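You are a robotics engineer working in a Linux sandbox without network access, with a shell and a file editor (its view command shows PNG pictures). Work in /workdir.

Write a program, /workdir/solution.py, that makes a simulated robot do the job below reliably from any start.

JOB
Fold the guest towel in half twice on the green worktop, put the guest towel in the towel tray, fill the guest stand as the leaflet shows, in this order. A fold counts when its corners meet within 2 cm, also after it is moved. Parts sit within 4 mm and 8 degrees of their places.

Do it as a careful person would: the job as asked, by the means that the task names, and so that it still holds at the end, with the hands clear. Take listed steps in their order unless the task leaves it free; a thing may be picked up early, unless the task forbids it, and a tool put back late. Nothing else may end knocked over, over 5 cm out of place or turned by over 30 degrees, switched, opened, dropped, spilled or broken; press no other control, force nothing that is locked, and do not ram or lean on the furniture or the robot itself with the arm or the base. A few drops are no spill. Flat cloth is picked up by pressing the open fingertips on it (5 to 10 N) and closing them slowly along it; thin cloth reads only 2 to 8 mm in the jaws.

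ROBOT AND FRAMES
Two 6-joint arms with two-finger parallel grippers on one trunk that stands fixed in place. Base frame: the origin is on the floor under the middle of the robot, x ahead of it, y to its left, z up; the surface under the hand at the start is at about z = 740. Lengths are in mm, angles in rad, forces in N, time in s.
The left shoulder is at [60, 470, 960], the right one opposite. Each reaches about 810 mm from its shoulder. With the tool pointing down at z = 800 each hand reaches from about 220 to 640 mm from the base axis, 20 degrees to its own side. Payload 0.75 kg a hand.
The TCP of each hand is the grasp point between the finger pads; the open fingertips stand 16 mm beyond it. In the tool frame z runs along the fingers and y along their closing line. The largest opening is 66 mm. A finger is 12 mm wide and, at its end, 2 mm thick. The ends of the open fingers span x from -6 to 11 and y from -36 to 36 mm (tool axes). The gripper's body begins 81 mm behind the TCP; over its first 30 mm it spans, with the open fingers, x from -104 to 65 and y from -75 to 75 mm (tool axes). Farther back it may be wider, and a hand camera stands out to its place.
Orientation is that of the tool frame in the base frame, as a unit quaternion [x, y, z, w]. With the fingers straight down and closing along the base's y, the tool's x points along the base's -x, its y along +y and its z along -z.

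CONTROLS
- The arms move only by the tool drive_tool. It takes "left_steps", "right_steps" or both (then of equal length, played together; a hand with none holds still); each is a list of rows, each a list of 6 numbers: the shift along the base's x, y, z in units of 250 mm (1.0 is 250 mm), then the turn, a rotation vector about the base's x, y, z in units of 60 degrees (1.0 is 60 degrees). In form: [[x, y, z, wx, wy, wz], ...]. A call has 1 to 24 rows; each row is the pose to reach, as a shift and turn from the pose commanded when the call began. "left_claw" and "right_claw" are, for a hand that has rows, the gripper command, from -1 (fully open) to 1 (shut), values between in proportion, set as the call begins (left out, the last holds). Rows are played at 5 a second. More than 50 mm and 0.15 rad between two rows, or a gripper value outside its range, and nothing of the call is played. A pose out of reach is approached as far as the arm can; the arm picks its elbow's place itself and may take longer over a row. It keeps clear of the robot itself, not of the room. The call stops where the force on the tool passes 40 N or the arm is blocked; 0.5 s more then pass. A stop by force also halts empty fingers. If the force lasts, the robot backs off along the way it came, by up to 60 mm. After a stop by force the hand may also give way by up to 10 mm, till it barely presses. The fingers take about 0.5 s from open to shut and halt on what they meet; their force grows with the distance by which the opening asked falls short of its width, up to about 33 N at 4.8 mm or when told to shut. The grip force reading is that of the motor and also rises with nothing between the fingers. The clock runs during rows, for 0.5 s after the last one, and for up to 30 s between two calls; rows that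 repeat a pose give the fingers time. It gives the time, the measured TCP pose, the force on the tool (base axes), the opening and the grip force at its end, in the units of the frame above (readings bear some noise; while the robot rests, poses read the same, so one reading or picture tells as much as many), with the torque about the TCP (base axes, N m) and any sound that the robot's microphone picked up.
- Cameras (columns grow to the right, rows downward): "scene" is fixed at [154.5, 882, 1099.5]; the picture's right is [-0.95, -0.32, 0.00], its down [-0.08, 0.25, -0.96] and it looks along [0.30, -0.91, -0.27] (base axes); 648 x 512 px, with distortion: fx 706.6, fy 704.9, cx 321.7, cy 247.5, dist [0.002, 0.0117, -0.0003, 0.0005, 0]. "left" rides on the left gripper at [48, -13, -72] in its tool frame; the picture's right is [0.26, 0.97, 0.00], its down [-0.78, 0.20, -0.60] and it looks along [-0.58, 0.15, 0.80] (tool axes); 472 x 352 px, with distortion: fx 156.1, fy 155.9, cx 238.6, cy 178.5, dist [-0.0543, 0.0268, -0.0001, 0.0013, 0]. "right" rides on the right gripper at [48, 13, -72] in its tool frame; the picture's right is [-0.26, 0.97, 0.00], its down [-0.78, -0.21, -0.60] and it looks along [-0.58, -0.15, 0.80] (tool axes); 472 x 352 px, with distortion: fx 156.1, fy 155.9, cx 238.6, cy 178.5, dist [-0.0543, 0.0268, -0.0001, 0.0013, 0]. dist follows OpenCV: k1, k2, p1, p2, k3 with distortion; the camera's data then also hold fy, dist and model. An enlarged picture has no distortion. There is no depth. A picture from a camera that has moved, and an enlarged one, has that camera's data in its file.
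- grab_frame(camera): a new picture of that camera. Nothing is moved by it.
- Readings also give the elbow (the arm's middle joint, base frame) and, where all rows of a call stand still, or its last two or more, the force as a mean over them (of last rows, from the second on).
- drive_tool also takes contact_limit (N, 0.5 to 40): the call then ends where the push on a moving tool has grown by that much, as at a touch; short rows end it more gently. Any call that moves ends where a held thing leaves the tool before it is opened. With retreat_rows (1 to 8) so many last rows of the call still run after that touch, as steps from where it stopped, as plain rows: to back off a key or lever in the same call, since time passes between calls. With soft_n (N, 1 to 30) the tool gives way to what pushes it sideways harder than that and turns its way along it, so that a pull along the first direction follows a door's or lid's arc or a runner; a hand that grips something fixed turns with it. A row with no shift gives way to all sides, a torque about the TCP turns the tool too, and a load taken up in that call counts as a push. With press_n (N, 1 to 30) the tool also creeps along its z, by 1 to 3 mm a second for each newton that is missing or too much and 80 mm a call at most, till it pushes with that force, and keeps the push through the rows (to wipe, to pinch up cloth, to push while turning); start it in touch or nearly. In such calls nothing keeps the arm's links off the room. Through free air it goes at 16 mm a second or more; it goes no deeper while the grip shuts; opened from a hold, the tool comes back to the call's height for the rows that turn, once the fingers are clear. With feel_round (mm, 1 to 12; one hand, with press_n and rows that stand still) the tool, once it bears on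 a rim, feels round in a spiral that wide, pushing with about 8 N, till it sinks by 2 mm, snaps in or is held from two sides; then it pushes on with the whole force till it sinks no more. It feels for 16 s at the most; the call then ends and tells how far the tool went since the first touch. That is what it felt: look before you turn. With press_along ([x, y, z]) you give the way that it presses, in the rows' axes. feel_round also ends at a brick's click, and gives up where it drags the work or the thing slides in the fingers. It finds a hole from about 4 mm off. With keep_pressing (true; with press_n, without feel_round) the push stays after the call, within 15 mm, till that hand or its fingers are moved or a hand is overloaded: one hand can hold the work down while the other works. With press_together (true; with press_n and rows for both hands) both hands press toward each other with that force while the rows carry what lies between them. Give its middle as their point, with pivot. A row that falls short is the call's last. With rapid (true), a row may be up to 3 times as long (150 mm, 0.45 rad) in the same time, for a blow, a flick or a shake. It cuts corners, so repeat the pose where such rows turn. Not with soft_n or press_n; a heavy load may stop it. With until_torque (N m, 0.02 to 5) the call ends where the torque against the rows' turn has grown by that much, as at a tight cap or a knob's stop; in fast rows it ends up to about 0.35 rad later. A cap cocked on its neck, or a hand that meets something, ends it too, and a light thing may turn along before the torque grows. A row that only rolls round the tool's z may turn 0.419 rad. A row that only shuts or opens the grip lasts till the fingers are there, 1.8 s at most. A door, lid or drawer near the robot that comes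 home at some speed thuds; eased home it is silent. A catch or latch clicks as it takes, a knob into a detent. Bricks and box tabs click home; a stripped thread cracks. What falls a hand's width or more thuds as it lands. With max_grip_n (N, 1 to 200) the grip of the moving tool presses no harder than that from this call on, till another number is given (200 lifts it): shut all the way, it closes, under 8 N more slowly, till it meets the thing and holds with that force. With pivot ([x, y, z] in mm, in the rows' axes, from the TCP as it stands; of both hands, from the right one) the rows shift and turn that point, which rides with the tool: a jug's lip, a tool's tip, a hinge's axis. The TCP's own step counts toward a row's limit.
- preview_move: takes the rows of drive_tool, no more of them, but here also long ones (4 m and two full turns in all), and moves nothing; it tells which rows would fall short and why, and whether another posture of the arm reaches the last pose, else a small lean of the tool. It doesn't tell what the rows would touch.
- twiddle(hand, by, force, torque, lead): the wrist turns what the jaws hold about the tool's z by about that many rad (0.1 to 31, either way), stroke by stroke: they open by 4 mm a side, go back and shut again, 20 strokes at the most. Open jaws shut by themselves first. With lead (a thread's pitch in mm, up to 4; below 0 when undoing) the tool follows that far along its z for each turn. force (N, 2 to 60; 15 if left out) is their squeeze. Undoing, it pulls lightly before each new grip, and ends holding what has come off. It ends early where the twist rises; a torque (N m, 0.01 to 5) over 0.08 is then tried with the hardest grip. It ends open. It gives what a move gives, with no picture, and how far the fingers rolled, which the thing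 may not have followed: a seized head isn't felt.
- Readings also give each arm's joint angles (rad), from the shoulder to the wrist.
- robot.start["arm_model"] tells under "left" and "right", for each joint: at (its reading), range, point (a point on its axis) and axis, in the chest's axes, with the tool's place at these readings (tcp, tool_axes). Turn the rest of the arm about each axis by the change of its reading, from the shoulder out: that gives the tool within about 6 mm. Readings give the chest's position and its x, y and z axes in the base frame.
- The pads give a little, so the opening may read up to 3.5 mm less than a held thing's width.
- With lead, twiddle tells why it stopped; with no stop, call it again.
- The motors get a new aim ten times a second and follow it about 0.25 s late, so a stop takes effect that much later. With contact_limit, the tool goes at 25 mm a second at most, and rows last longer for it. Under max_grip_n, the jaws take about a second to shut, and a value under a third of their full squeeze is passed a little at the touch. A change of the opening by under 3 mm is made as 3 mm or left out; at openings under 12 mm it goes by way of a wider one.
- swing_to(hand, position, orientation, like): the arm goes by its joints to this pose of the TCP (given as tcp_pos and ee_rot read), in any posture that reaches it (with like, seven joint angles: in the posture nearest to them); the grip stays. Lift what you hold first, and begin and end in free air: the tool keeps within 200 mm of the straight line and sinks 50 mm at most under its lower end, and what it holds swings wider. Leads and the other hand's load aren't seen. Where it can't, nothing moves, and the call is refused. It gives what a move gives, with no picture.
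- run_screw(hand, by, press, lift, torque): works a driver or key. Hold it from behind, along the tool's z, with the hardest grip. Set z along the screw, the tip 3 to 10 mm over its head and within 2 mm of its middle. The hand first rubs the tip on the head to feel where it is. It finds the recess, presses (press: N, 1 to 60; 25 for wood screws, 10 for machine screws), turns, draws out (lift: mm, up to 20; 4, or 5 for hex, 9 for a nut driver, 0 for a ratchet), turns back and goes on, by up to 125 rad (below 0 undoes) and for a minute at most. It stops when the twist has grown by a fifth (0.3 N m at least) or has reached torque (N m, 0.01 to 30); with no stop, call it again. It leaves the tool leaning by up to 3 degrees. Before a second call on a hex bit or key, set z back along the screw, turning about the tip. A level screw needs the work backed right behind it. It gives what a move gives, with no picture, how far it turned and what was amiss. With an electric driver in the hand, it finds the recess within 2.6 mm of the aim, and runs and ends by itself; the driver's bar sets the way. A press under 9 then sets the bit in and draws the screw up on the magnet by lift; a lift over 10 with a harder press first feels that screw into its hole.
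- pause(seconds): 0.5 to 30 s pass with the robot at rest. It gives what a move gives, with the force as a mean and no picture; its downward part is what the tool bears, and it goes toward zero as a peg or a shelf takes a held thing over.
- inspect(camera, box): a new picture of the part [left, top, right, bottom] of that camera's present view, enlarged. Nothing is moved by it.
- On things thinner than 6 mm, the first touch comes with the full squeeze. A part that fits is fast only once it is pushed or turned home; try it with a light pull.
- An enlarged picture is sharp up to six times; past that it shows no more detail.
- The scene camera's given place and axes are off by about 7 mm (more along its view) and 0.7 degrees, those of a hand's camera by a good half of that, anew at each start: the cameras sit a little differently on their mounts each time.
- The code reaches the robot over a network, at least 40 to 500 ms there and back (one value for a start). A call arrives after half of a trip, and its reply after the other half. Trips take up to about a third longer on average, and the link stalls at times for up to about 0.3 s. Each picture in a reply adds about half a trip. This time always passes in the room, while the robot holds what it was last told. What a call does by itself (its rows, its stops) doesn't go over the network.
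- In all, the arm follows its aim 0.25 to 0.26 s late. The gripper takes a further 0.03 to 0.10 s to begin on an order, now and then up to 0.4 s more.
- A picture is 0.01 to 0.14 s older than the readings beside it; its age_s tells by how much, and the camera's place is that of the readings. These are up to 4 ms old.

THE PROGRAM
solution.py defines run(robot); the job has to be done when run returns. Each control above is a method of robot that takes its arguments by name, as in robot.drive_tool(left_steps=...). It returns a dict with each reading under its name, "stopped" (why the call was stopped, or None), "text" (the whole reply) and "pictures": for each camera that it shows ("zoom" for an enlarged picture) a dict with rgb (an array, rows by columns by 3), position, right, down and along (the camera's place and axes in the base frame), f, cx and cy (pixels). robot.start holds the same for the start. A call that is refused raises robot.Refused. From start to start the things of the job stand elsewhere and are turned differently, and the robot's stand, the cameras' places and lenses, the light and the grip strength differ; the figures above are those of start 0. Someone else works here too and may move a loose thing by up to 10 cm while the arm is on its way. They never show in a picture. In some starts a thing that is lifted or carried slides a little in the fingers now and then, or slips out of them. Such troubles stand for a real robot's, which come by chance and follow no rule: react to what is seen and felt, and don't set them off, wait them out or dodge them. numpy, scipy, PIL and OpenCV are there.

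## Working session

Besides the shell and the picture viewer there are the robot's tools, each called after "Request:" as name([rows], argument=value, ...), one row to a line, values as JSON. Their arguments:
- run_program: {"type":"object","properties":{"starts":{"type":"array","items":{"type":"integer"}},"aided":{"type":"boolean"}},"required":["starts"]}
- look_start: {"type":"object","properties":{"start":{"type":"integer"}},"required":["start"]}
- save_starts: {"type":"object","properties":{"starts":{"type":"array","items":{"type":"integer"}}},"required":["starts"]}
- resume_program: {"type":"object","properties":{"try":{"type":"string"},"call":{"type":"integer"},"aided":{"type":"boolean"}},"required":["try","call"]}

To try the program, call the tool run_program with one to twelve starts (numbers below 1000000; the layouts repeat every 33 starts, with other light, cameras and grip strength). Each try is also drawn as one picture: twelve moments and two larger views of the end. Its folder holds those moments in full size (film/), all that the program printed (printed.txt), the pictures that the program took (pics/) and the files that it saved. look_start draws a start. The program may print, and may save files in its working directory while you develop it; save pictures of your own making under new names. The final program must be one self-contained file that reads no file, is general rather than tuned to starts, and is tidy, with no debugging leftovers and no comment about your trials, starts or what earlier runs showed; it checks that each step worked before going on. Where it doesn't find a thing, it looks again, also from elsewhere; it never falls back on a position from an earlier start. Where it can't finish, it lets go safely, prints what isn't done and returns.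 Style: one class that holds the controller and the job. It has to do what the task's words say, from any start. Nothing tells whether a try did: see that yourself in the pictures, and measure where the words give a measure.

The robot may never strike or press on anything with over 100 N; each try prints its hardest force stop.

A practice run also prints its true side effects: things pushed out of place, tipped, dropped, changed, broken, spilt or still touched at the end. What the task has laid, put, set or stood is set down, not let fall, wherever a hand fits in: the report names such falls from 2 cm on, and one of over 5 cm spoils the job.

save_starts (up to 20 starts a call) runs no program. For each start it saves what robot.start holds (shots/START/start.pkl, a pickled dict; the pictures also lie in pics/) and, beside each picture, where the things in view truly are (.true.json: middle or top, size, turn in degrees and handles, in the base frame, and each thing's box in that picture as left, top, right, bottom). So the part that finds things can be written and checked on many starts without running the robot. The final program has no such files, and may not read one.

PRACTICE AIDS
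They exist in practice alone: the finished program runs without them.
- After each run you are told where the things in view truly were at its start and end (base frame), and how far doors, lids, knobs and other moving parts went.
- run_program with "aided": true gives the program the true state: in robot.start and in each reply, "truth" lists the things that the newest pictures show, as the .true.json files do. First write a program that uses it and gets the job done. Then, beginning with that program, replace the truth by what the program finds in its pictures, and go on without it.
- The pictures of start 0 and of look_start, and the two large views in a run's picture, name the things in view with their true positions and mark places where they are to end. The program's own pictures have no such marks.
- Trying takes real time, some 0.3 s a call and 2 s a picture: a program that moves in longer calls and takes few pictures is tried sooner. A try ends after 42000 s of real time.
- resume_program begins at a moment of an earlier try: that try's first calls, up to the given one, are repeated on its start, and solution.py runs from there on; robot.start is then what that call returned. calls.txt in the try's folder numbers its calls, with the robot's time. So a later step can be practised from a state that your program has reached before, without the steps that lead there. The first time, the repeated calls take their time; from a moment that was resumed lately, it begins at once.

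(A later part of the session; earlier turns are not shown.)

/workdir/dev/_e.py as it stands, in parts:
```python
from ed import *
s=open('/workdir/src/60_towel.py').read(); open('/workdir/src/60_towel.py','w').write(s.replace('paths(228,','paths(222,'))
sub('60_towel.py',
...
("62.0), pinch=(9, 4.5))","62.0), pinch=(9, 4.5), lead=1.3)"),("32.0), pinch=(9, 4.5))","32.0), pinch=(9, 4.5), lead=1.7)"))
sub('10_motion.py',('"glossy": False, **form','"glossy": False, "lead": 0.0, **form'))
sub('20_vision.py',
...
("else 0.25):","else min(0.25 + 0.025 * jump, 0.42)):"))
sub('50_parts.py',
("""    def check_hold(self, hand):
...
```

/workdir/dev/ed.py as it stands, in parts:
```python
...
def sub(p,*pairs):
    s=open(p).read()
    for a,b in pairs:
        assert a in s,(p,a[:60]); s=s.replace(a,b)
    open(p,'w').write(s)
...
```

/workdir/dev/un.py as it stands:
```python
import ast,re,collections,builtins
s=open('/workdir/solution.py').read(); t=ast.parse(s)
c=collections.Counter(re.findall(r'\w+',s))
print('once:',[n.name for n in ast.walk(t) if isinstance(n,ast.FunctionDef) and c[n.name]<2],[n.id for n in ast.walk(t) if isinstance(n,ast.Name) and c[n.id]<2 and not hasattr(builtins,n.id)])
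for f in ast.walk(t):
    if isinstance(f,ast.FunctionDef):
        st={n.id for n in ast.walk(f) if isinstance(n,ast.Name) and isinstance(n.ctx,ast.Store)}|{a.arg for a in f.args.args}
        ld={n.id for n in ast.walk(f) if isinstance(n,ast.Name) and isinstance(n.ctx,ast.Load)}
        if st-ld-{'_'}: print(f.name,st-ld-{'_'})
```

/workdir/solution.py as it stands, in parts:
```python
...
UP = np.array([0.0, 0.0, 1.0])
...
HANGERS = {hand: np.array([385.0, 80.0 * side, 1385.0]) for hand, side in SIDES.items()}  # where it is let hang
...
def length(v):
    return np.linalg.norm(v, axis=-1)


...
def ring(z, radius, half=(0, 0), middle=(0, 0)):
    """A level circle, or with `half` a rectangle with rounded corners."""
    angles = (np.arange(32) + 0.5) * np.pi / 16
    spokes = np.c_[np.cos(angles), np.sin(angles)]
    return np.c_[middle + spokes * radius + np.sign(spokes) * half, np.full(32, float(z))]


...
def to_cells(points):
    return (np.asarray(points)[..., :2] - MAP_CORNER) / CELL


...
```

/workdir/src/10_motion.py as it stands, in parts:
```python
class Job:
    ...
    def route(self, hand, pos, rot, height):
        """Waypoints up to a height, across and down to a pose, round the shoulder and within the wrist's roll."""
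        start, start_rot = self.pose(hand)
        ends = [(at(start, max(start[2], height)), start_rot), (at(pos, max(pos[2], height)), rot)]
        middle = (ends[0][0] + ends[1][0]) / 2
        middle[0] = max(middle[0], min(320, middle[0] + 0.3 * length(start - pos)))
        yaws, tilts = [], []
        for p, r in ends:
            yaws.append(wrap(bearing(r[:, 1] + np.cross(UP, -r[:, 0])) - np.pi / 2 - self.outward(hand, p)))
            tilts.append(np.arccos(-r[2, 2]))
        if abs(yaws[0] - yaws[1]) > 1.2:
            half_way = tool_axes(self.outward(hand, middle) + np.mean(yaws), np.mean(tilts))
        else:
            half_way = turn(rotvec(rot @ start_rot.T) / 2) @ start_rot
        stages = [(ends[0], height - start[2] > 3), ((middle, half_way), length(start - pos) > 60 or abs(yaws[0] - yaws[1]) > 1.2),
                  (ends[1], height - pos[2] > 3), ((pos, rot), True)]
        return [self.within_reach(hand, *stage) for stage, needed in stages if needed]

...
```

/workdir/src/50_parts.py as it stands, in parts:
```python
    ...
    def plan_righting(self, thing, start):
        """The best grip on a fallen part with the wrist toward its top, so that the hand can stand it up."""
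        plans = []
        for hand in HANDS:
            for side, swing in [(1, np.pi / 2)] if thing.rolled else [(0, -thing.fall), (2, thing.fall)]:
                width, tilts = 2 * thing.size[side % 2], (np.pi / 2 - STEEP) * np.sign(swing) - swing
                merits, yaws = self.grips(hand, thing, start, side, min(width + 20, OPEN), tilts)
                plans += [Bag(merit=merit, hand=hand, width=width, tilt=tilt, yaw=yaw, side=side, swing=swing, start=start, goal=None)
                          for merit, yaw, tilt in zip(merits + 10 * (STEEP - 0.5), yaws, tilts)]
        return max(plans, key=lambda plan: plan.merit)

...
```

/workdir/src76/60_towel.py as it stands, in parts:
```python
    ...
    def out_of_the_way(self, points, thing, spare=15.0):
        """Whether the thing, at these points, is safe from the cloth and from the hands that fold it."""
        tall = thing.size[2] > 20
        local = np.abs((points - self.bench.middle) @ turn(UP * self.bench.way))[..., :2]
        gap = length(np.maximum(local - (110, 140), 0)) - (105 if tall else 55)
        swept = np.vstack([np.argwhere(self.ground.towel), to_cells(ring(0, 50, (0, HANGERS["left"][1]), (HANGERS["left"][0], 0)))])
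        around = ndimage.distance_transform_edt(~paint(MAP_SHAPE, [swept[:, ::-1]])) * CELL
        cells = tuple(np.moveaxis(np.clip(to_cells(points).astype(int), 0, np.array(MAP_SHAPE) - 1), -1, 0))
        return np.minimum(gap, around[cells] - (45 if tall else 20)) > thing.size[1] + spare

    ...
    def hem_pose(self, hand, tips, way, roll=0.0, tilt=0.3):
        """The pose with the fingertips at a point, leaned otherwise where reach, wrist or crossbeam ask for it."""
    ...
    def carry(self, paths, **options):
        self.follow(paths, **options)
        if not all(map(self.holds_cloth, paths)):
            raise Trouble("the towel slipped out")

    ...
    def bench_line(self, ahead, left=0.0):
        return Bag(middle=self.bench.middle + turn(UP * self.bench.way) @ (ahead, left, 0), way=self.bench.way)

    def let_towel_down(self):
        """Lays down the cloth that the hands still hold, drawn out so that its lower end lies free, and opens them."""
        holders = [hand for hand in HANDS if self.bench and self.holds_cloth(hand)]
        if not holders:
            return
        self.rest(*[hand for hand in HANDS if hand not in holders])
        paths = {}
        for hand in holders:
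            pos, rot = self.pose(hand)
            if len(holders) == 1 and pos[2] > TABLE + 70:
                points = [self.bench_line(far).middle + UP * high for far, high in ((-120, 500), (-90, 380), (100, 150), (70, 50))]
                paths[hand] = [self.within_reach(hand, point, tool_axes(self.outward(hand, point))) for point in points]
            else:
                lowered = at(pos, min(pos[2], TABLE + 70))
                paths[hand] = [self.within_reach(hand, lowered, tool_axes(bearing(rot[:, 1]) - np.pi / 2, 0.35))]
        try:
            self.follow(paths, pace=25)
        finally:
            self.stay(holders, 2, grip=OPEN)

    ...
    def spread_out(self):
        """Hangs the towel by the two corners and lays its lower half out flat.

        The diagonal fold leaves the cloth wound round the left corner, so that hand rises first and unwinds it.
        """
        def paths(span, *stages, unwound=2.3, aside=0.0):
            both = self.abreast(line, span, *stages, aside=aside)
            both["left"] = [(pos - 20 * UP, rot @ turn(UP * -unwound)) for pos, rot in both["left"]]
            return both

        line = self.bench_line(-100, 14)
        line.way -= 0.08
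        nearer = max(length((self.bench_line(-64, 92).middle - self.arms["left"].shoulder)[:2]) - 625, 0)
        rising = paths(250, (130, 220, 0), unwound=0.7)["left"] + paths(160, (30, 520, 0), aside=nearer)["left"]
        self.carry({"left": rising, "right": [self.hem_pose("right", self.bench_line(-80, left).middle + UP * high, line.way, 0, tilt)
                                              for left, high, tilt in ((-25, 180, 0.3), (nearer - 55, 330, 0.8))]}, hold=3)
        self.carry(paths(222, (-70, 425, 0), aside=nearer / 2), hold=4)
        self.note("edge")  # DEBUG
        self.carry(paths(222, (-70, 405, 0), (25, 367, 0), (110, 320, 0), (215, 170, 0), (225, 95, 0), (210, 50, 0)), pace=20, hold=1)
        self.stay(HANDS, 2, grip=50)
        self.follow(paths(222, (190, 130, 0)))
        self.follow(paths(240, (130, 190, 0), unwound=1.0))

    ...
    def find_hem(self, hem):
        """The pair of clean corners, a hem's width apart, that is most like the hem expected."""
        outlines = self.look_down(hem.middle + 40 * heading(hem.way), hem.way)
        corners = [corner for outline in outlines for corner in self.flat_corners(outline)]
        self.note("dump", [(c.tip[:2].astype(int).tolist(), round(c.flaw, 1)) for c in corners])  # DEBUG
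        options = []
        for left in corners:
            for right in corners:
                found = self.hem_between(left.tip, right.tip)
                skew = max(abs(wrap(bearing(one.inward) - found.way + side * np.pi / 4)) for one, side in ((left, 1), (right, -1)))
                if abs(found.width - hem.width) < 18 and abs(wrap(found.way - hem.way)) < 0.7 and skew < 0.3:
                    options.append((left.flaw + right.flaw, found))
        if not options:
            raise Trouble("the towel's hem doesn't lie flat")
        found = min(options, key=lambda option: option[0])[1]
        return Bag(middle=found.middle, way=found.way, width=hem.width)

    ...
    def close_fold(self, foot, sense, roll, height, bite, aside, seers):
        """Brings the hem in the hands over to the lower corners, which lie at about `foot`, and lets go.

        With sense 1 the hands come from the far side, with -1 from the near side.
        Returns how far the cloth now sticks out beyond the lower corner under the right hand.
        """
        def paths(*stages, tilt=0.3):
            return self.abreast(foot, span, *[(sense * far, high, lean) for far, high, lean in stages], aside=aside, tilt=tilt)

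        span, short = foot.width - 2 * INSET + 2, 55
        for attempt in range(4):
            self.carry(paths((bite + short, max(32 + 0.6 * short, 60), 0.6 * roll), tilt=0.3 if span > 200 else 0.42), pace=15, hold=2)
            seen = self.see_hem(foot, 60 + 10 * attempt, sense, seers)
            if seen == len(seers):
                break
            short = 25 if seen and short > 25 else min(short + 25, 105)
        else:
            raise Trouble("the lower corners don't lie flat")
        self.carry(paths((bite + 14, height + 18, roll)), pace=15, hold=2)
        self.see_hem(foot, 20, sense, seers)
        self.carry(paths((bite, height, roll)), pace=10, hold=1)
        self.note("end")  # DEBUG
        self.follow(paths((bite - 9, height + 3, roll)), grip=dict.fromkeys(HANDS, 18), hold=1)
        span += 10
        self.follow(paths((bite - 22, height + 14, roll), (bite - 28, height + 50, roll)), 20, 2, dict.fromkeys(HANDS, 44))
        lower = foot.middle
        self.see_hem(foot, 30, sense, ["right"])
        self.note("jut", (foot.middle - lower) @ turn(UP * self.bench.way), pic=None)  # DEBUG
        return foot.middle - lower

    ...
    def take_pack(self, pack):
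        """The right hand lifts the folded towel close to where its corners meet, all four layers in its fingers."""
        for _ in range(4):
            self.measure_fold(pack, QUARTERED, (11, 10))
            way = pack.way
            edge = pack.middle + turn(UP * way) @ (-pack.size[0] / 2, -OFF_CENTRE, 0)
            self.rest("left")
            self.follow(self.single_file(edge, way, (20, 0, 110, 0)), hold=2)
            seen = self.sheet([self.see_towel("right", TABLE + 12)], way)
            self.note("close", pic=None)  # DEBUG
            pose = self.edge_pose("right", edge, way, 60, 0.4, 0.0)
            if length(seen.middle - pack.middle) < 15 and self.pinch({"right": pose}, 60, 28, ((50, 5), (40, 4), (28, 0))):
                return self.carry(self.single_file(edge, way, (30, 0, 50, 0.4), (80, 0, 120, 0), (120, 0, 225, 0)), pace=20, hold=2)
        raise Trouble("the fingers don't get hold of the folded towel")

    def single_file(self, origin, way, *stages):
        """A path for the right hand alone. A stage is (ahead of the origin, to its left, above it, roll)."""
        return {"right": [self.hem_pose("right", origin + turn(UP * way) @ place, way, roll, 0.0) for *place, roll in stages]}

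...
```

```bash
cd /workdir/dev; cat > e.py <<'E'
from ed import *
sub('10_motion.py',
('''        if abs(yaws[0] - yaws[1]) > 1.2:
''','''        wide_turn = abs(yaws[0] - yaws[1]) > 1.2
        if wide_turn:
'''),
('length(start - pos) > 60 or abs(yaws[0] - yaws[1]) > 1.2),','length(start - pos) > 60 or wide_turn),'))
sub('50_parts.py',
('''side=side, swing=swing, start=start, goal=None)
''','''side=side, swing=swing,
                              start=start, goal=None)
'''))
sub('60_towel.py',
('''        swept = np.vstack([np.argwhere(self.ground.towel), to_cells(ring(0, 50, (0, HANGERS["left"][1]), (HANGERS["left"][0], 0)))])
''','''        hanging = ring(0, 50, (0, HANGERS["left"][1]), (HANGERS["left"][0], 0))
        swept = np.vstack([np.argwhere(self.ground.towel), to_cells(hanging)])
'''),
('''                points = [self.bench_line(far).middle + UP * high for far, high in ((-120, 500), (-90, 380), (100, 150), (70, 50))]
''','''                stages = (-120, 500), (-90, 380), (100, 150), (70, 50)
                points = [self.bench_line(far).middle + UP * high for far, high in stages]
'''),
('''        self.carry({"left": rising, "right": [self.hem_pose("right", self.bench_line(-80, left).middle + UP * high, line.way, 0, tilt)
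                                              for left, high, tilt in ((-25, 180, 0.3), (nearer - 55, 330, 0.8))]}, hold=3)
''','''        following = [self.hem_pose("right", self.bench_line(-80, left).middle + UP * high, line.way, 0, tilt)
                     for left, high, tilt in ((-25, 180, 0.3), (nearer - 55, 330, 0.8))]
        self.carry({"left": rising, "right": following}, hold=3)
'''),
('''        self.carry(paths(222, (-70, 405, 0), (25, 367, 0), (110, 320, 0), (215, 170, 0), (225, 95, 0), (210, 50, 0)), pace=20, hold=1)
''','''        stages = (-70, 405, 0), (25, 367, 0), (110, 320, 0), (215, 170, 0), (225, 95, 0), (210, 50, 0)
        self.carry(paths(222, *stages), pace=20, hold=1)
'''),
('''side * np.pi / 4)) for one, side in ((left, 1), (right, -1)))''','''side * np.pi / 4))
                           for one, side in ((left, 1), (right, -1)))'''),
('''            self.carry(paths((bite + short, max(32 + 0.6 * short, 60), 0.6 * roll), tilt=0.3 if span > 200 else 0.42), pace=15, hold=2)
''','''            stage = bite + short, max(32 + 0.6 * short, 60), 0.6 * roll
            self.carry(paths(stage, tilt=0.3 if span > 200 else 0.42), pace=15, hold=2)
'''),
('''                return self.carry(self.single_file(edge, way, (30, 0, 50, 0.4), (80, 0, 120, 0), (120, 0, 225, 0)), pace=20, hold=2)
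''','''                stages = (30, 0, 50, 0.4), (80, 0, 120, 0), (120, 0, 225, 0)
                return self.carry(self.single_file(edge, way, *stages), pace=20, hold=2)
'''))
E
python3 e.py; ./final.sh; python3 un.py; cp ../solution.py fin78.py; cp -r ../src ../src78; python3 -c "
import importlib.util
sp=importlib.util.spec_from_file_location('s','/workdir/solution.py'); S=importlib.util.module_from_spec(sp); sp.loader.exec_module(S); print('ok')"; cat sc.py; ls ../runs/068_start120
```

```text
once: ['__init__'] []
ok
"""sc.py run: end state of aided runs"""
import sys,glob,pickle,numpy as np
for f in sorted(glob.glob('/workdir/runs/%03d_*/log.pkl'%int(sys.argv[1]))):
    st,log=pickle.load(open(f,'rb')); T={}
    for l in log:
        for t in (l[2].get('truth') or []) if isinstance(l[2],dict) else []: T[t['name']]={**T.get(t['name'],{}),**t}
    c=np.array(T['guest towel']['own_corners'])
    print(f[18:26],'e%.1f'%np.linalg.norm(c[:,None,:2]-c[:,:2],axis=-1).max(),'3d %.1f'%np.linalg.norm(c[:,None]-c,axis=-1).max())
calls.txt
film
film.png
pics
printed.txt
solution.py
```

Request:
run_program(starts=[330,331,332,333,334,335,336,337,338,339,340,341])

```text
start 330: the program ran to its end; ended at 778 s after 487 calls; force stops 0; side effects: none; picture: runs/078_start330/film.png
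truly, at the start (base frame, mm): guest towel middle [406.0, -287.0, 763.0], its own corners [[317.0, -277.0, 743.0], [398.0, -348.0, 743.0], [534.0, -352.0, 743.0], [334.0, -262.0, 794.0]], 23% lying open; green worktop top [523.0, -185.0, 740.0], turned -95.0 degrees; towel tray top [449.0, -515.0, 744.0], turned -78.0 degrees; cotton pot middle [439.0, 362.0, 761.0], turned 60.0 degrees; guest tumbler middle [310.0, 209.0, 776.0], turned -147.0 degrees; wrapped guest soap middle [461.0, 6.0, 754.0], turned -21.0 degrees; blue miniature middle [390.0, 217.0, 777.0], turned 98.0 degrees; yellow miniature middle [547.0, 297.0, 777.0], turned 77.0 degrees; red miniature middle [405.0, -116.0, 777.0], turned 121.0 degrees; purple miniature middle [345.0, -40.0, 777.0], turned -80.0 degrees; pot lid middle [336.0, 31.0, 747.0], turned -104.0 degrees; tumbler cover middle [291.0, -111.0, 747.0], turned -107.0 degrees; guest stand middle [492.0, 164.0, 751.0], turned -95.0 degrees; towel tray middle [449.0, -515.0, 752.0], turned -78.0 degrees
truly, at the end (base frame, mm): guest towel middle [447.0, -517.0, 756.0], its own corners [[367.0, -592.0, 766.0], [359.0, -592.0, 747.0], [360.0, -599.0, 752.0], [366.0, -602.0, 758.0]], 27% lying open; green worktop top [523.0, -185.0, 740.0], turned -95.0 degrees; towel tray top [449.0, -515.0, 744.0], turned -78.0 degrees; cotton pot middle [459.0, 94.0, 769.0], turned 11.0 degrees; guest tumbler middle [472.0, 233.0, 784.0], turned -131.0 degrees; wrapped guest soap middle [465.0, 162.0, 762.0], turned 85.0 degrees; blue miniature middle [537.0, 238.0, 785.0], turned 110.0 degrees; yellow miniature middle [533.0, 187.0, 785.0], turned -157.0 degrees; red miniature middle [529.0, 135.0, 785.0], turned -158.0 degrees; purple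 miniature middle [524.0, 82.0, 785.0], turned -70.0 degrees; pot lid middle [460.0, 94.0, 787.0], turned -111.0 degrees; tumbler cover middle [472.0, 233.0, 817.0], turned -79.0 degrees; towel tray middle [449.0, -515.0, 752.0], turned -78.0 degrees; guest stand middle [491.0, 164.0, 751.0], turned -95.0 degrees
The job is done.

start 331: the program ran to its end; ended at 774 s after 515 calls; force stops 0; side effects: none; picture: runs/078_start331/film.png
truly, at the start (base frame, mm): guest towel middle [458.0, -266.0, 763.0], its own corners [[376.0, -271.0, 743.0], [463.0, -329.0, 743.0], [599.0, -313.0, 743.0], [380.0, -273.0, 797.0]], 24% lying open; green worktop top [602.0, -197.0, 740.0], turned -90.0 degrees; towel tray top [534.0, -540.0, 744.0], turned -91.0 degrees; cotton pot middle [291.0, 298.0, 761.0], turned -70.0 degrees; guest tumbler middle [308.0, -33.0, 776.0], turned -122.0 degrees; wrapped guest soap middle [560.0, -25.0, 754.0], turned -31.0 degrees; blue miniature middle [360.0, 141.0, 777.0], turned -57.0 degrees; yellow miniature middle [426.0, 76.0, 777.0], turned -1.0 degrees; red miniature middle [284.0, 108.0, 777.0], turned 172.0 degrees; purple miniature middle [480.0, 13.0, 777.0], turned 89.0 degrees; pot lid middle [418.0, 236.0, 747.0], turned -158.0 degrees; tumbler cover middle [405.0, -82.0, 747.0], turned -1.0 degrees; towel tray middle [534.0, -540.0, 752.0], turned -91.0 degrees; guest stand middle [541.0, 148.0, 751.0], turned -90.0 degrees
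truly, at the end (base frame, mm): guest towel middle [536.0, -543.0, 756.0], its own corners [[434.0, -592.0, 766.0], [442.0, -593.0, 747.0], [437.0, -604.0, 752.0], [431.0, -603.0, 760.0]], 27% lying open; green worktop top [602.0, -197.0, 740.0], turned -90.0 degrees; towel tray top [534.0, -540.0, 744.0], turned -91.0 degrees; cotton pot middle [514.0, 77.0, 769.0], turned -132.0 degrees; guest tumbler middle [514.0, 217.0, 784.0], turned -85.0 degrees; wrapped guest soap middle [515.0, 144.0, 762.0], turned -90.0 degrees; blue miniature middle [581.0, 226.0, 785.0], turned -23.0 degrees; yellow miniature middle [580.0, 174.0, 785.0], turned 14.0 degrees; red miniature middle [580.0, 123.0, 785.0], turned -73.0 degrees; purple miniature middle [579.0, 72.0, 785.0], turned -173.0 degrees; pot lid middle [515.0, 77.0, 787.0], turned -166.0 degrees; tumbler cover middle [514.0, 217.0, 817.0], turned -41.0 degrees; towel tray middle [534.0, -540.0, 752.0], turned -91.0 degrees
The job is done.

start 332: the program ran to its end; ended at 665 s after 474 calls; force stops 0; side effects: none; picture: runs/078_start332/film.png
truly, at the start (base frame, mm): guest towel middle [461.0, -57.0, 763.0], its own corners [[373.0, -38.0, 743.0], [450.0, -124.0, 743.0], [573.0, -151.0, 743.0], [384.0, -25.0, 770.0]], 24% lying open; green worktop top [620.0, -25.0, 740.0], turned -95.0 degrees; towel tray top [550.0, -430.0, 744.0], turned -68.0 degrees; cotton pot middle [507.0, 516.0, 761.0], turned -97.0 degrees; guest tumbler middle [439.0, 387.0, 776.0], turned 172.0 degrees; wrapped guest soap middle [489.0, 176.0, 754.0], turned -27.0 degrees; blue miniature middle [361.0, 386.0, 777.0], turned -118.0 degrees; yellow miniature middle [453.0, 458.0, 777.0], turned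 13.0 degrees; red miniature middle [432.0, 164.0, 777.0], turned 4.0 degrees; purple miniature middle [371.0, 38.0, 777.0], turned -26.0 degrees; pot lid middle [351.0, 284.0, 747.0], turned 122.0 degrees; tumbler cover middle [325.0, 139.0, 747.0], turned -111.0 degrees; guest stand middle [586.0, 324.0, 751.0], turned -95.0 degrees; leaflet middle [815.0, 279.0, 873.0], turned -89.0 degrees
truly, at the end (base frame, mm): guest towel middle [549.0, -437.0, 756.0], its own corners [[477.0, -519.0, 764.0], [477.0, -529.0, 747.0], [480.0, -535.0, 753.0], [480.0, -531.0, 759.0]], 27% lying open; green worktop top [620.0, -25.0, 740.0], turned -95.0 degrees; towel tray top [550.0, -430.0, 744.0], turned -68.0 degrees; cotton pot middle [559.0, 254.0, 769.0], turned -104.0 degrees; guest tumbler middle [571.0, 392.0, 784.0], turned 175.0 degrees; wrapped guest soap middle [563.0, 322.0, 762.0], turned 85.0 degrees; blue miniature middle [636.0, 398.0, 785.0], turned -141.0 degrees; yellow miniature middle [633.0, 346.0, 785.0], turned 130.0 degrees; red miniature middle [628.0, 294.0, 785.0], turned 76.0 degrees; purple miniature middle [624.0, 242.0, 785.0], turned 52.0 degrees; pot lid middle [560.0, 254.0, 787.0], turned 96.0 degrees; tumbler cover middle [571.0, 392.0, 817.0], turned -23.0 degrees; towel tray middle [550.0, -430.0, 752.0], turned -68.0 degrees; guest stand middle [591.0, 323.0, 751.0], turned -95.0 degrees
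The job is done.

start 333: the program ran to its end; ended at 832 s after 521 calls; force stops 0; side effects: none; picture: runs/078_start333/film.png
truly, at the start (base frame, mm): guest towel middle [350.0, -191.0, 764.0], its own corners [[278.0, -198.0, 743.0], [363.0, -254.0, 743.0], [498.0, -218.0, 743.0], [274.0, -187.0, 797.0]], 23% lying open; green worktop top [558.0, -110.0, 740.0], turned -88.0 degrees; towel tray top [482.0, -489.0, 744.0], turned -69.0 degrees; cotton pot middle [273.0, 176.0, 761.0], turned 0.0 degrees; guest tumbler middle [331.0, 344.0, 776.0], turned -80.0 degrees; blue miniature middle [498.0, 38.0, 777.0], turned -5.0 degrees; yellow miniature middle [381.0, 426.0, 777.0], turned -95.0 degrees; red miniature middle [386.0, 219.0, 777.0], turned 82.0 degrees; purple miniature middle [293.0, 44.0, 777.0], turned 64.0 degrees; pot lid middle [272.0, -59.0, 747.0], turned 155.0 degrees; tumbler cover middle [476.0, -47.0, 747.0], turned -95.0 degrees; guest stand middle [485.0, 232.0, 751.0], turned -88.0 degrees; towel tray middle [482.0, -489.0, 752.0], turned -69.0 degrees
truly, at the end (base frame, mm): guest towel middle [488.0, -493.0, 756.0], its own corners [[417.0, -574.0, 766.0], [411.0, -572.0, 747.0], [414.0, -583.0, 750.0], [410.0, -586.0, 756.0]], 27% lying open; green worktop top [558.0, -110.0, 740.0], turned -88.0 degrees; towel tray top [482.0, -489.0, 744.0], turned -69.0 degrees; cotton pot middle [466.0, 157.0, 769.0], turned 16.0 degrees; guest tumbler middle [462.0, 295.0, 784.0], turned -101.0 degrees; wrapped guest soap middle [464.0, 225.0, 762.0], turned 92.0 degrees; blue miniature middle [528.0, 309.0, 785.0], turned 21.0 degrees; yellow miniature middle [529.0, 257.0, 785.0], turned -9.0 degrees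; red miniature middle [530.0, 205.0, 785.0], turned 137.0 degrees; purple miniature middle [532.0, 153.0, 785.0], turned -178.0 degrees; pot lid middle [466.0, 157.0, 787.0], turned 81.0 degrees; tumbler cover middle [462.0, 295.0, 817.0], turned -88.0 degrees; towel tray middle [482.0, -489.0, 752.0], turned -69.0 degrees; guest stand middle [490.0, 230.0, 751.0], turned -88.0 degrees
Trying again: the soap has been moved
Trying again: the stand has been moved
Trying again: the stand wasn't where it had been
The job is done.

start 334: the program ran to its end; ended at 1316 s after 769 calls; force stops 0; side effects: none; picture: runs/078_start334/film.png
truly, at the start (base frame, mm): guest towel middle [474.0, -171.0, 764.0], its own corners [[396.0, -208.0, 743.0], [502.0, -227.0, 743.0], [617.0, -169.0, 743.0], [404.0, -200.0, 793.0]], 23% lying open; green worktop top [607.0, -73.0, 740.0], turned -90.0 degrees; towel tray top [499.0, -496.0, 744.0], turned -59.0 degrees; cotton pot middle [292.0, 43.0, 761.0], turned 37.0 degrees; guest tumbler middle [488.0, 435.0, 776.0], turned 45.0 degrees; wrapped guest soap middle [406.0, 27.0, 754.0], turned -135.0 degrees; blue miniature middle [322.0, 257.0, 777.0], turned -44.0 degrees; yellow miniature middle [310.0, 111.0, 777.0], turned 1.0 degrees; red miniature middle [548.0, 43.0, 777.0], turned 83.0 degrees; purple miniature middle [450.0, 335.0, 777.0], turned 93.0 degrees; pot lid middle [419.0, 261.0, 747.0], turned -15.0 degrees; tumbler cover middle [404.0, 144.0, 747.0], turned 151.0 degrees
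truly, at the end (base frame, mm): guest towel middle [502.0, -496.0, 756.0], its own corners [[454.0, -592.0, 766.0], [449.0, -601.0, 747.0], [453.0, -607.0, 752.0], [457.0, -604.0, 759.0]], 27% lying open; green worktop top [607.0, -73.0, 740.0], turned -90.0 degrees; towel tray top [499.0, -496.0, 744.0], turned -59.0 degrees; cotton pot middle [518.0, 201.0, 769.0], turned -23.0 degrees; guest tumbler middle [520.0, 340.0, 784.0], turned 33.0 degrees; wrapped guest soap middle [519.0, 270.0, 762.0], turned -91.0 degrees; blue miniature middle [586.0, 350.0, 785.0], turned -19.0 degrees; yellow miniature middle [585.0, 299.0, 785.0], turned 164.0 degrees; red miniature middle [584.0, 247.0, 785.0], turned 112.0 degrees; purple miniature middle [584.0, 194.0, 785.0], turned 130.0 degrees; pot lid middle [518.0, 201.0, 787.0], turned -16.0 degrees; tumbler cover middle [520.0, 340.0, 817.0], turned -102.0 degrees; towel tray middle [499.0, -496.0, 752.0], turned -59.0 degrees; guest stand middle [545.0, 273.0, 751.0], turned -91.0 degrees
Mishap: the towel's hem doesn't lie flat
Mishap: the fingers don't get hold of the hem
Mishap: the towel slipped out
The job is done.

start 335: the program ran to its end; ended at 906 s after 521 calls; force stops 0; side effects: none; picture: runs/078_start335/film.png
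truly, at the start (base frame, mm): guest towel middle [458.0, -178.0, 764.0], its own corners [[368.0, -191.0, 743.0], [467.0, -240.0, 743.0], [602.0, -215.0, 743.0], [380.0, -167.0, 794.0]], 23% lying open; green worktop top [555.0, -94.0, 740.0], turned -84.0 degrees; towel tray top [523.0, -459.0, 744.0], turned -55.0 degrees; cotton pot middle [398.0, 41.0, 761.0], turned 109.0 degrees; guest tumbler middle [277.0, 421.0, 776.0], turned 98.0 degrees; wrapped guest soap middle [533.0, -17.0, 754.0], turned -92.0 degrees; blue miniature middle [342.0, -67.0, 777.0], turned -170.0 degrees; yellow miniature middle [371.0, 402.0, 777.0], turned -159.0 degrees; red miniature middle [515.0, 85.0, 777.0], turned 106.0 degrees; purple miniature middle [319.0, 307.0, 777.0], turned 33.0 degrees; pot lid middle [273.0, 217.0, 747.0], turned -136.0 degrees; tumbler cover middle [245.0, -91.0, 747.0], turned 31.0 degrees; guest stand middle [458.0, 242.0, 751.0], turned -84.0 degrees; leaflet middle [696.0, 179.0, 873.0], turned -85.0 degrees; towel tray middle [523.0, -459.0, 752.0], turned -55.0 degrees
truly, at the end (base frame, mm): guest towel middle [525.0, -459.0, 756.0], its own corners [[484.0, -559.0, 764.0], [475.0, -565.0, 747.0], [482.0, -572.0, 753.0], [488.0, -571.0, 758.0]], 27% lying open; green worktop top [555.0, -94.0, 740.0], turned -84.0 degrees; towel tray top [523.0, -459.0, 744.0], turned -55.0 degrees; cotton pot middle [442.0, 162.0, 769.0], turned 111.0 degrees; guest tumbler middle [427.0, 303.0, 784.0], turned 57.0 degrees; wrapped guest soap middle [434.0, 231.0, 762.0], turned 96.0 degrees; blue miniature middle [491.0, 319.0, 785.0], turned -149.0 degrees; yellow miniature middle [496.0, 268.0, 785.0], turned -11.0 degrees; red miniature middle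 [502.0, 216.0, 785.0], turned -175.0 degrees; purple miniature middle [508.0, 165.0, 785.0], turned 99.0 degrees; pot lid middle [442.0, 162.0, 787.0], turned -171.0 degrees; tumbler cover middle [427.0, 303.0, 817.0], turned 55.0 degrees; towel tray middle [523.0, -459.0, 752.0], turned -55.0 degrees; guest stand middle [461.0, 237.0, 751.0], turned -84.0 degrees
Trying again: the tumbler has been moved
Trying again: the tumbler cover has turned in the fingers
The job is done.

start 336: the program ran to its end; ended at 709 s after 469 calls; force stops 0; side effects: none; picture: runs/078_start336/film.png
truly, at the start (base frame, mm): guest towel middle [386.0, -187.0, 763.0], its own corners [[305.0, -191.0, 743.0], [393.0, -250.0, 743.0], [506.0, -259.0, 743.0], [315.0, -165.0, 785.0]], 24% lying open; green worktop top [534.0, -122.0, 740.0], turned -95.0 degrees; towel tray top [383.0, -409.0, 744.0], turned -82.0 degrees; cotton pot middle [502.0, 39.0, 761.0], turned -68.0 degrees; guest tumbler middle [389.0, 308.0, 776.0], turned -85.0 degrees; wrapped guest soap middle [476.0, -42.0, 754.0], turned 59.0 degrees; blue miniature middle [307.0, 241.0, 777.0], turned -141.0 degrees; yellow miniature middle [428.0, 447.0, 777.0], turned -37.0 degrees; red miniature middle [589.0, 52.0, 777.0], turned 141.0 degrees; purple miniature middle [383.0, 382.0, 777.0], turned -175.0 degrees; pot lid middle [350.0, 21.0, 747.0], turned -163.0 degrees; tumbler cover middle [297.0, 144.0, 747.0], turned 98.0 degrees; guest stand middle [506.0, 227.0, 751.0], turned -95.0 degrees; towel tray middle [383.0, -409.0, 752.0], turned -82.0 degrees; leaflet middle [750.0, 18.0, 873.0], turned -100.0 degrees
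truly, at the end (base frame, mm): guest towel middle [389.0, -414.0, 756.0], its own corners [[297.0, -474.0, 767.0], [293.0, -482.0, 747.0], [298.0, -489.0, 753.0], [296.0, -485.0, 759.0]], 26% lying open; green worktop top [534.0, -122.0, 740.0], turned -95.0 degrees; towel tray top [383.0, -409.0, 744.0], turned -82.0 degrees; cotton pot middle [473.0, 158.0, 769.0], turned -27.0 degrees; guest tumbler middle [488.0, 297.0, 784.0], turned -81.0 degrees; wrapped guest soap middle [480.0, 225.0, 762.0], turned 84.0 degrees; blue miniature middle [554.0, 301.0, 785.0], turned -129.0 degrees; yellow miniature middle [549.0, 249.0, 785.0], turned 57.0 degrees; red miniature middle [543.0, 197.0, 785.0], turned -119.0 degrees; purple miniature middle [538.0, 146.0, 785.0], turned -68.0 degrees; pot lid middle [473.0, 158.0, 787.0], turned -177.0 degrees; tumbler cover middle [488.0, 298.0, 817.0], turned 130.0 degrees; towel tray middle [383.0, -409.0, 752.0], turned -82.0 degrees; guest stand middle [506.0, 227.0, 751.0], turned -96.0 degrees
The job is done.

start 337: the program ran to its end; ended at 954 s after 629 calls; force stops 0; side effects: none; picture: runs/078_start337/film.png
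truly, at the start (base frame, mm): guest towel middle [533.0, -177.0, 765.0], its own corners [[442.0, -166.0, 743.0], [518.0, -240.0, 743.0], [657.0, -255.0, 743.0], [459.0, -150.0, 796.0]], 23% lying open; green worktop top [644.0, -161.0, 740.0], turned -94.0 degrees; towel tray top [421.0, -571.0, 744.0], turned -116.0 degrees; cotton pot middle [499.0, 203.0, 761.0], turned -177.0 degrees; guest tumbler middle [390.0, 152.0, 776.0], turned 24.0 degrees; wrapped guest soap middle [563.0, -65.0, 754.0], turned -69.0 degrees; blue miniature middle [556.0, -5.0, 777.0], turned 51.0 degrees; yellow miniature middle [560.0, 393.0, 777.0], turned -89.0 degrees; red miniature middle [367.0, -85.0, 777.0], turned -34.0 degrees; purple miniature middle [490.0, 86.0, 777.0], turned 91.0 degrees; pot lid middle [392.0, 340.0, 747.0], turned -6.0 degrees; tumbler cover middle [452.0, -21.0, 747.0], turned 133.0 degrees
truly, at the end (base frame, mm): guest towel middle [419.0, -579.0, 756.0], its own corners [[300.0, -583.0, 752.0], [301.0, -584.0, 758.0], [307.0, -575.0, 764.0], [308.0, -576.0, 747.0]], 27% lying open; green worktop top [644.0, -161.0, 740.0], turned -94.0 degrees; towel tray top [421.0, -571.0, 744.0], turned -116.0 degrees; cotton pot middle [583.0, 116.0, 769.0], turned 157.0 degrees; guest tumbler middle [596.0, 256.0, 784.0], turned 47.0 degrees; wrapped guest soap middle [589.0, 184.0, 762.0], turned 85.0 degrees; blue miniature middle [661.0, 261.0, 785.0], turned 65.0 degrees; yellow miniature middle [657.0, 209.0, 785.0], turned -92.0 degrees; red miniature middle [652.0, 157.0, 785.0], turned 56.0 degrees; purple miniature middle [648.0, 104.0, 785.0], turned 170.0 degrees; pot lid middle [583.0, 116.0, 787.0], turned -53.0 degrees; tumbler cover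 middle [596.0, 256.0, 817.0], turned -140.0 degrees; towel tray middle [421.0, -571.0, 752.0], turned -116.0 degrees
Mishap: the towel slipped out
Trying again: the tumbler cover has turned in the fingers
The job is done.

start 338: the program ran to its end; ended at 733 s after 487 calls; force stops 0; side effects: none; picture: runs/078_start338/film.png
truly, at the start (base frame, mm): guest towel middle [443.0, -131.0, 764.0], its own corners [[339.0, -139.0, 743.0], [441.0, -192.0, 743.0], [568.0, -202.0, 743.0], [374.0, -122.0, 797.0]], 22% lying open; green worktop top [598.0, -60.0, 740.0], turned -87.0 degrees; towel tray top [578.0, -452.0, 744.0], turned -87.0 degrees; cotton pot middle [397.0, 297.0, 761.0], turned 131.0 degrees; guest tumbler middle [388.0, 490.0, 776.0], turned -28.0 degrees; wrapped guest soap middle [467.0, 122.0, 754.0], turned 132.0 degrees; blue miniature middle [520.0, 450.0, 777.0], turned -23.0 degrees; yellow miniature middle [305.0, 82.0, 777.0], turned 78.0 degrees; red miniature middle [559.0, 44.0, 777.0], turned -119.0 degrees; purple miniature middle [277.0, 353.0, 777.0], turned -3.0 degrees; pot lid middle [334.0, 4.0, 747.0], turned -116.0 degrees; tumbler cover middle [431.0, 27.0, 747.0], turned -162.0 degrees; guest stand middle [518.0, 281.0, 751.0], turned -87.0 degrees
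truly, at the end (base frame, mm): guest towel middle [584.0, -456.0, 756.0], its own corners [[489.0, -507.0, 766.0], [488.0, -520.0, 747.0], [488.0, -521.0, 753.0], [487.0, -524.0, 758.0]], 27% lying open; green worktop top [598.0, -60.0, 740.0], turned -87.0 degrees; towel tray top [578.0, -452.0, 744.0], turned -87.0 degrees; cotton pot middle [501.0, 205.0, 769.0], turned 105.0 degrees; guest tumbler middle [494.0, 344.0, 784.0], turned -48.0 degrees; wrapped guest soap middle [498.0, 273.0, 762.0], turned 93.0 degrees; blue miniature middle [559.0, 358.0, 785.0], turned -32.0 degrees; yellow miniature middle [562.0, 306.0, 785.0], turned -162.0 degrees; red miniature middle [565.0, 255.0, 785.0], turned 35.0 degrees; purple miniature middle [568.0, 204.0, 785.0], turned 31.0 degrees; pot lid middle [502.0, 204.0, 787.0], turned -54.0 degrees; tumbler cover middle [494.0, 344.0, 817.0], turned -126.0 degrees; guest stand middle [524.0, 279.0, 751.0], turned -87.0 degrees; towel tray middle [578.0, -452.0, 752.0], turned -87.0 degrees
The job is done.

start 339: the program ran to its end; ended at 771 s after 514 calls; force stops 0; side effects: none; picture: runs/078_start339/film.png
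truly, at the start (base frame, mm): guest towel middle [425.0, -11.0, 763.0], its own corners [[348.0, -53.0, 743.0], [455.0, -65.0, 743.0], [570.0, 9.0, 743.0], [355.0, -37.0, 795.0]], 23% lying open; green worktop top [599.0, 62.0, 740.0], turned -85.0 degrees; towel tray top [599.0, -330.0, 744.0], turned -94.0 degrees; cotton pot middle [483.0, 235.0, 761.0], turned -11.0 degrees; guest tumbler middle [287.0, 378.0, 776.0], turned 170.0 degrees; wrapped guest soap middle [588.0, 115.0, 754.0], turned -43.0 degrees; blue miniature middle [361.0, 644.0, 777.0], turned -116.0 degrees; yellow miniature middle [417.0, 362.0, 777.0], turned 41.0 degrees; red miniature middle [298.0, 447.0, 777.0], turned -108.0 degrees; purple miniature middle [384.0, 115.0, 777.0], turned 126.0 degrees; pot lid middle [387.0, 234.0, 747.0], turned 164.0 degrees; tumbler cover middle [290.0, 261.0, 747.0], turned -11.0 degrees; guest stand middle [510.0, 401.0, 751.0], turned -85.0 degrees; leaflet middle [727.0, 257.0, 873.0], turned -84.0 degrees
truly, at the end (base frame, mm): guest towel middle [600.0, -342.0, 756.0], its own corners [[498.0, -380.0, 747.0], [491.0, -374.0, 768.0], [489.0, -387.0, 759.0], [494.0, -388.0, 753.0]], 27% lying open; green worktop top [599.0, 62.0, 740.0], turned -85.0 degrees; towel tray top [599.0, -330.0, 744.0], turned -94.0 degrees; cotton pot middle [494.0, 326.0, 769.0], turned -26.0 degrees; guest tumbler middle [482.0, 466.0, 784.0], turned 164.0 degrees; wrapped guest soap middle [489.0, 394.0, 762.0], turned 95.0 degrees; blue miniature middle [547.0, 482.0, 785.0], turned -144.0 degrees; yellow miniature middle [551.0, 431.0, 785.0], turned 112.0 degrees; red miniature middle [556.0, 378.0, 785.0], turned 37.0 degrees; purple miniature middle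 [560.0, 326.0, 785.0], turned -135.0 degrees; pot lid middle [495.0, 326.0, 787.0], turned 179.0 degrees; tumbler cover middle [482.0, 466.0, 817.0], turned 32.0 degrees; guest stand middle [514.0, 401.0, 751.0], turned -85.0 degrees; towel tray middle [599.0, -330.0, 752.0], turned -94.0 degrees
Trying again: stopped in row 5 (left hand): the held thing left the tool; the commanded pose is now the measured one
The job is done.

start 340: the program ran to its end; ended at 903 s after 604 calls; force stops 0; side effects: none; picture: runs/078_start340/film.png
truly, at the start (base frame, mm): guest towel middle [476.0, -231.0, 763.0], its own corners [[387.0, -217.0, 743.0], [466.0, -293.0, 743.0], [593.0, -313.0, 743.0], [403.0, -239.0, 799.0]], 23% lying open; green worktop top [648.0, -191.0, 740.0], turned -94.0 degrees; towel tray top [558.0, -526.0, 744.0], turned -120.0 degrees; cotton pot middle [376.0, 237.0, 761.0], turned 20.0 degrees; guest tumbler middle [479.0, 166.0, 776.0], turned -140.0 degrees; wrapped guest soap middle [558.0, -121.0, 754.0], turned 82.0 degrees; blue miniature middle [358.0, 120.0, 777.0], turned -158.0 degrees; yellow miniature middle [570.0, -18.0, 777.0], turned 8.0 degrees; red miniature middle [411.0, 66.0, 777.0], turned 4.0 degrees; purple miniature middle [358.0, 66.0, 777.0], turned 132.0 degrees; pot lid middle [624.0, 338.0, 747.0], turned 63.0 degrees; tumbler cover middle [450.0, -87.0, 747.0], turned -161.0 degrees; guest stand middle [613.0, 158.0, 751.0], turned -94.0 degrees
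truly, at the end (base frame, mm): guest towel middle [561.0, -532.0, 756.0], its own corners [[450.0, -532.0, 764.0], [447.0, -529.0, 747.0], [445.0, -540.0, 752.0], [443.0, -539.0, 758.0]], 27% lying open; green worktop top [648.0, -191.0, 740.0], turned -94.0 degrees; towel tray top [558.0, -526.0, 744.0], turned -120.0 degrees; cotton pot middle [582.0, 87.0, 769.0], turned 31.0 degrees; guest tumbler middle [590.0, 227.0, 784.0], turned -127.0 degrees; wrapped guest soap middle [586.0, 155.0, 762.0], turned -93.0 degrees; blue miniature middle [656.0, 234.0, 785.0], turned -118.0 degrees; yellow miniature middle [653.0, 182.0, 785.0], turned 73.0 degrees; red miniature middle [651.0, 131.0, 785.0], turned 93.0 degrees; purple miniature middle [648.0, 78.0, 785.0], turned -150.0 degrees; pot lid middle [582.0, 86.0, 787.0], turned 64.0 degrees; tumbler cover middle [590.0, 227.0, 817.0], turned 144.0 degrees; towel tray middle [558.0, -526.0, 752.0], turned -120.0 degrees
Trying again: the stand wasn't where it had been
The job is done.

start 341: the program ran to its end; ended at 726 s after 482 calls; force stops 0; side effects: none; picture: runs/078_start341/film.png
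truly, at the start (base frame, mm): guest towel middle [455.0, -232.0, 763.0], its own corners [[379.0, -270.0, 743.0], [483.0, -289.0, 743.0], [603.0, -215.0, 743.0], [380.0, -254.0, 790.0]], 23% lying open; green worktop top [581.0, -127.0, 740.0], turned -86.0 degrees; towel tray top [491.0, -546.0, 744.0], turned -70.0 degrees; cotton pot middle [451.0, 58.0, 761.0], turned -103.0 degrees; guest tumbler middle [285.0, 246.0, 776.0], turned -112.0 degrees; wrapped guest soap middle [535.0, -4.0, 754.0], turned -176.0 degrees; blue miniature middle [374.0, 165.0, 777.0], turned 96.0 degrees; yellow miniature middle [301.0, 129.0, 777.0], turned 121.0 degrees; red miniature middle [329.0, 373.0, 777.0], turned 120.0 degrees; purple miniature middle [585.0, 258.0, 777.0], turned -4.0 degrees; pot lid middle [312.0, -13.0, 747.0], turned 48.0 degrees; tumbler cover middle [436.0, -48.0, 747.0], turned -152.0 degrees; guest stand middle [496.0, 212.0, 751.0], turned -86.0 degrees; towel tray middle [491.0, -546.0, 752.0], turned -70.0 degrees
truly, at the end (base frame, mm): guest towel middle [491.0, -543.0, 756.0], its own corners [[427.0, -634.0, 765.0], [430.0, -635.0, 747.0], [434.0, -644.0, 752.0], [426.0, -645.0, 757.0]], 26% lying open; green worktop top [581.0, -127.0, 740.0], turned -86.0 degrees; towel tray top [491.0, -546.0, 744.0], turned -70.0 degrees; cotton pot middle [475.0, 136.0, 769.0], turned -83.0 degrees; guest tumbler middle [469.0, 276.0, 784.0], turned -92.0 degrees; wrapped guest soap middle [472.0, 205.0, 762.0], turned -87.0 degrees; blue miniature middle [533.0, 290.0, 785.0], turned 74.0 degrees; yellow miniature middle [536.0, 238.0, 785.0], turned 149.0 degrees; red miniature middle [539.0, 187.0, 785.0], turned -126.0 degrees; purple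 miniature middle [542.0, 134.0, 785.0], turned -85.0 degrees; pot lid middle [475.0, 136.0, 787.0], turned 82.0 degrees; tumbler cover middle [468.0, 276.0, 817.0], turned -170.0 degrees; towel tray middle [491.0, -546.0, 752.0], turned -70.0 degrees; guest stand middle [498.0, 210.0, 751.0], turned -87.0 degrees
The job is done.
```

```bash
cd /workdir/dev; cat > ev.py <<'E'
import numpy as np,sys
for l in sys.stdin:
    n,c=l.split(None,1); c=np.array(c.split(),float).reshape(4,3); d=np.linalg.norm(c[:,None]-c,axis=-1)
    print(n,'e %.1f'%np.linalg.norm(c[:,None,:2]-c[:,:2],axis=-1).max(),'3d %.1f'%d.max(),'dz',np.ptp(c[:,2]),'pairs',[round(d[a,b],1).item() for a,b in((0,1),(2,3),(0,3),(1,2))])
E
python3 ev.py <<'E'
330 367 -592 766 359 -592 747 360 -599 752 366 -602 758
331 434 -592 766 442 -593 747 437 -604 752 431 -603 760
332 477 -519 764 477 -529 747 480 -535 753 480 -531 759
333 417 -574 766 411 -572 747 414 -583 750 410 -586 756
334 454 -592 766 449 -601 747 453 -607 752 457 -604 759
335 484 -559 764 475 -565 747 482 -572 753 488 -571 758
336 297 -474 767 293 -482 747 298 -489 753 296 -485 759
337 300 -583 752 301 -584 758 307 -575 764 308 -576 747
338 489 -507 766 488 -520 747 488 -521 753 487 -524 758
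339 498 -380 747 491 -374 768 489 -387 759 494 -388 753
340 450 -532 764 447 -529 747 445 -540 752 443 -539 758
341 427 -634 765 430 -635 747 434 -644 752 426 -645 757
E
```

```text
330 e 12.2 3d 20.6 dz 19.0 pairs [20.6, 9.0, 12.8, 8.7]
331 e 14.9 3d 20.6 dz 19.0 pairs [20.6, 10.0, 12.9, 13.1]
332 e 16.3 3d 19.7 dz 17.0 pairs [19.7, 7.2, 13.3, 9.0]
333 e 14.0 3d 20.0 dz 19.0 pairs [20.0, 7.8, 17.1, 11.8]
334 e 15.0 3d 21.6 dz 19.0 pairs [21.6, 8.6, 14.2, 8.8]
335 e 14.3 3d 20.1 dz 17.0 pairs [20.1, 7.9, 14.0, 11.6]
336 e 15.0 3d 21.9 dz 20.0 pairs [21.9, 7.5, 13.6, 10.5]
337 e 10.8 3d 17.1 dz 17.0 pairs [6.2, 17.1, 11.7, 12.4]
338 e 17.1 3d 23.0 dz 19.0 pairs [23.0, 5.9, 18.9, 6.1]
339 e 14.3 3d 22.9 dz 21.0 pairs [22.9, 7.9, 10.8, 15.9]
340 e 11.2 3d 17.5 dz 17.0 pairs [17.5, 6.4, 11.6, 12.2]
341 e 12.2 3d 18.3 dz 18.0 pairs [18.3, 9.5, 13.6, 11.0]
```

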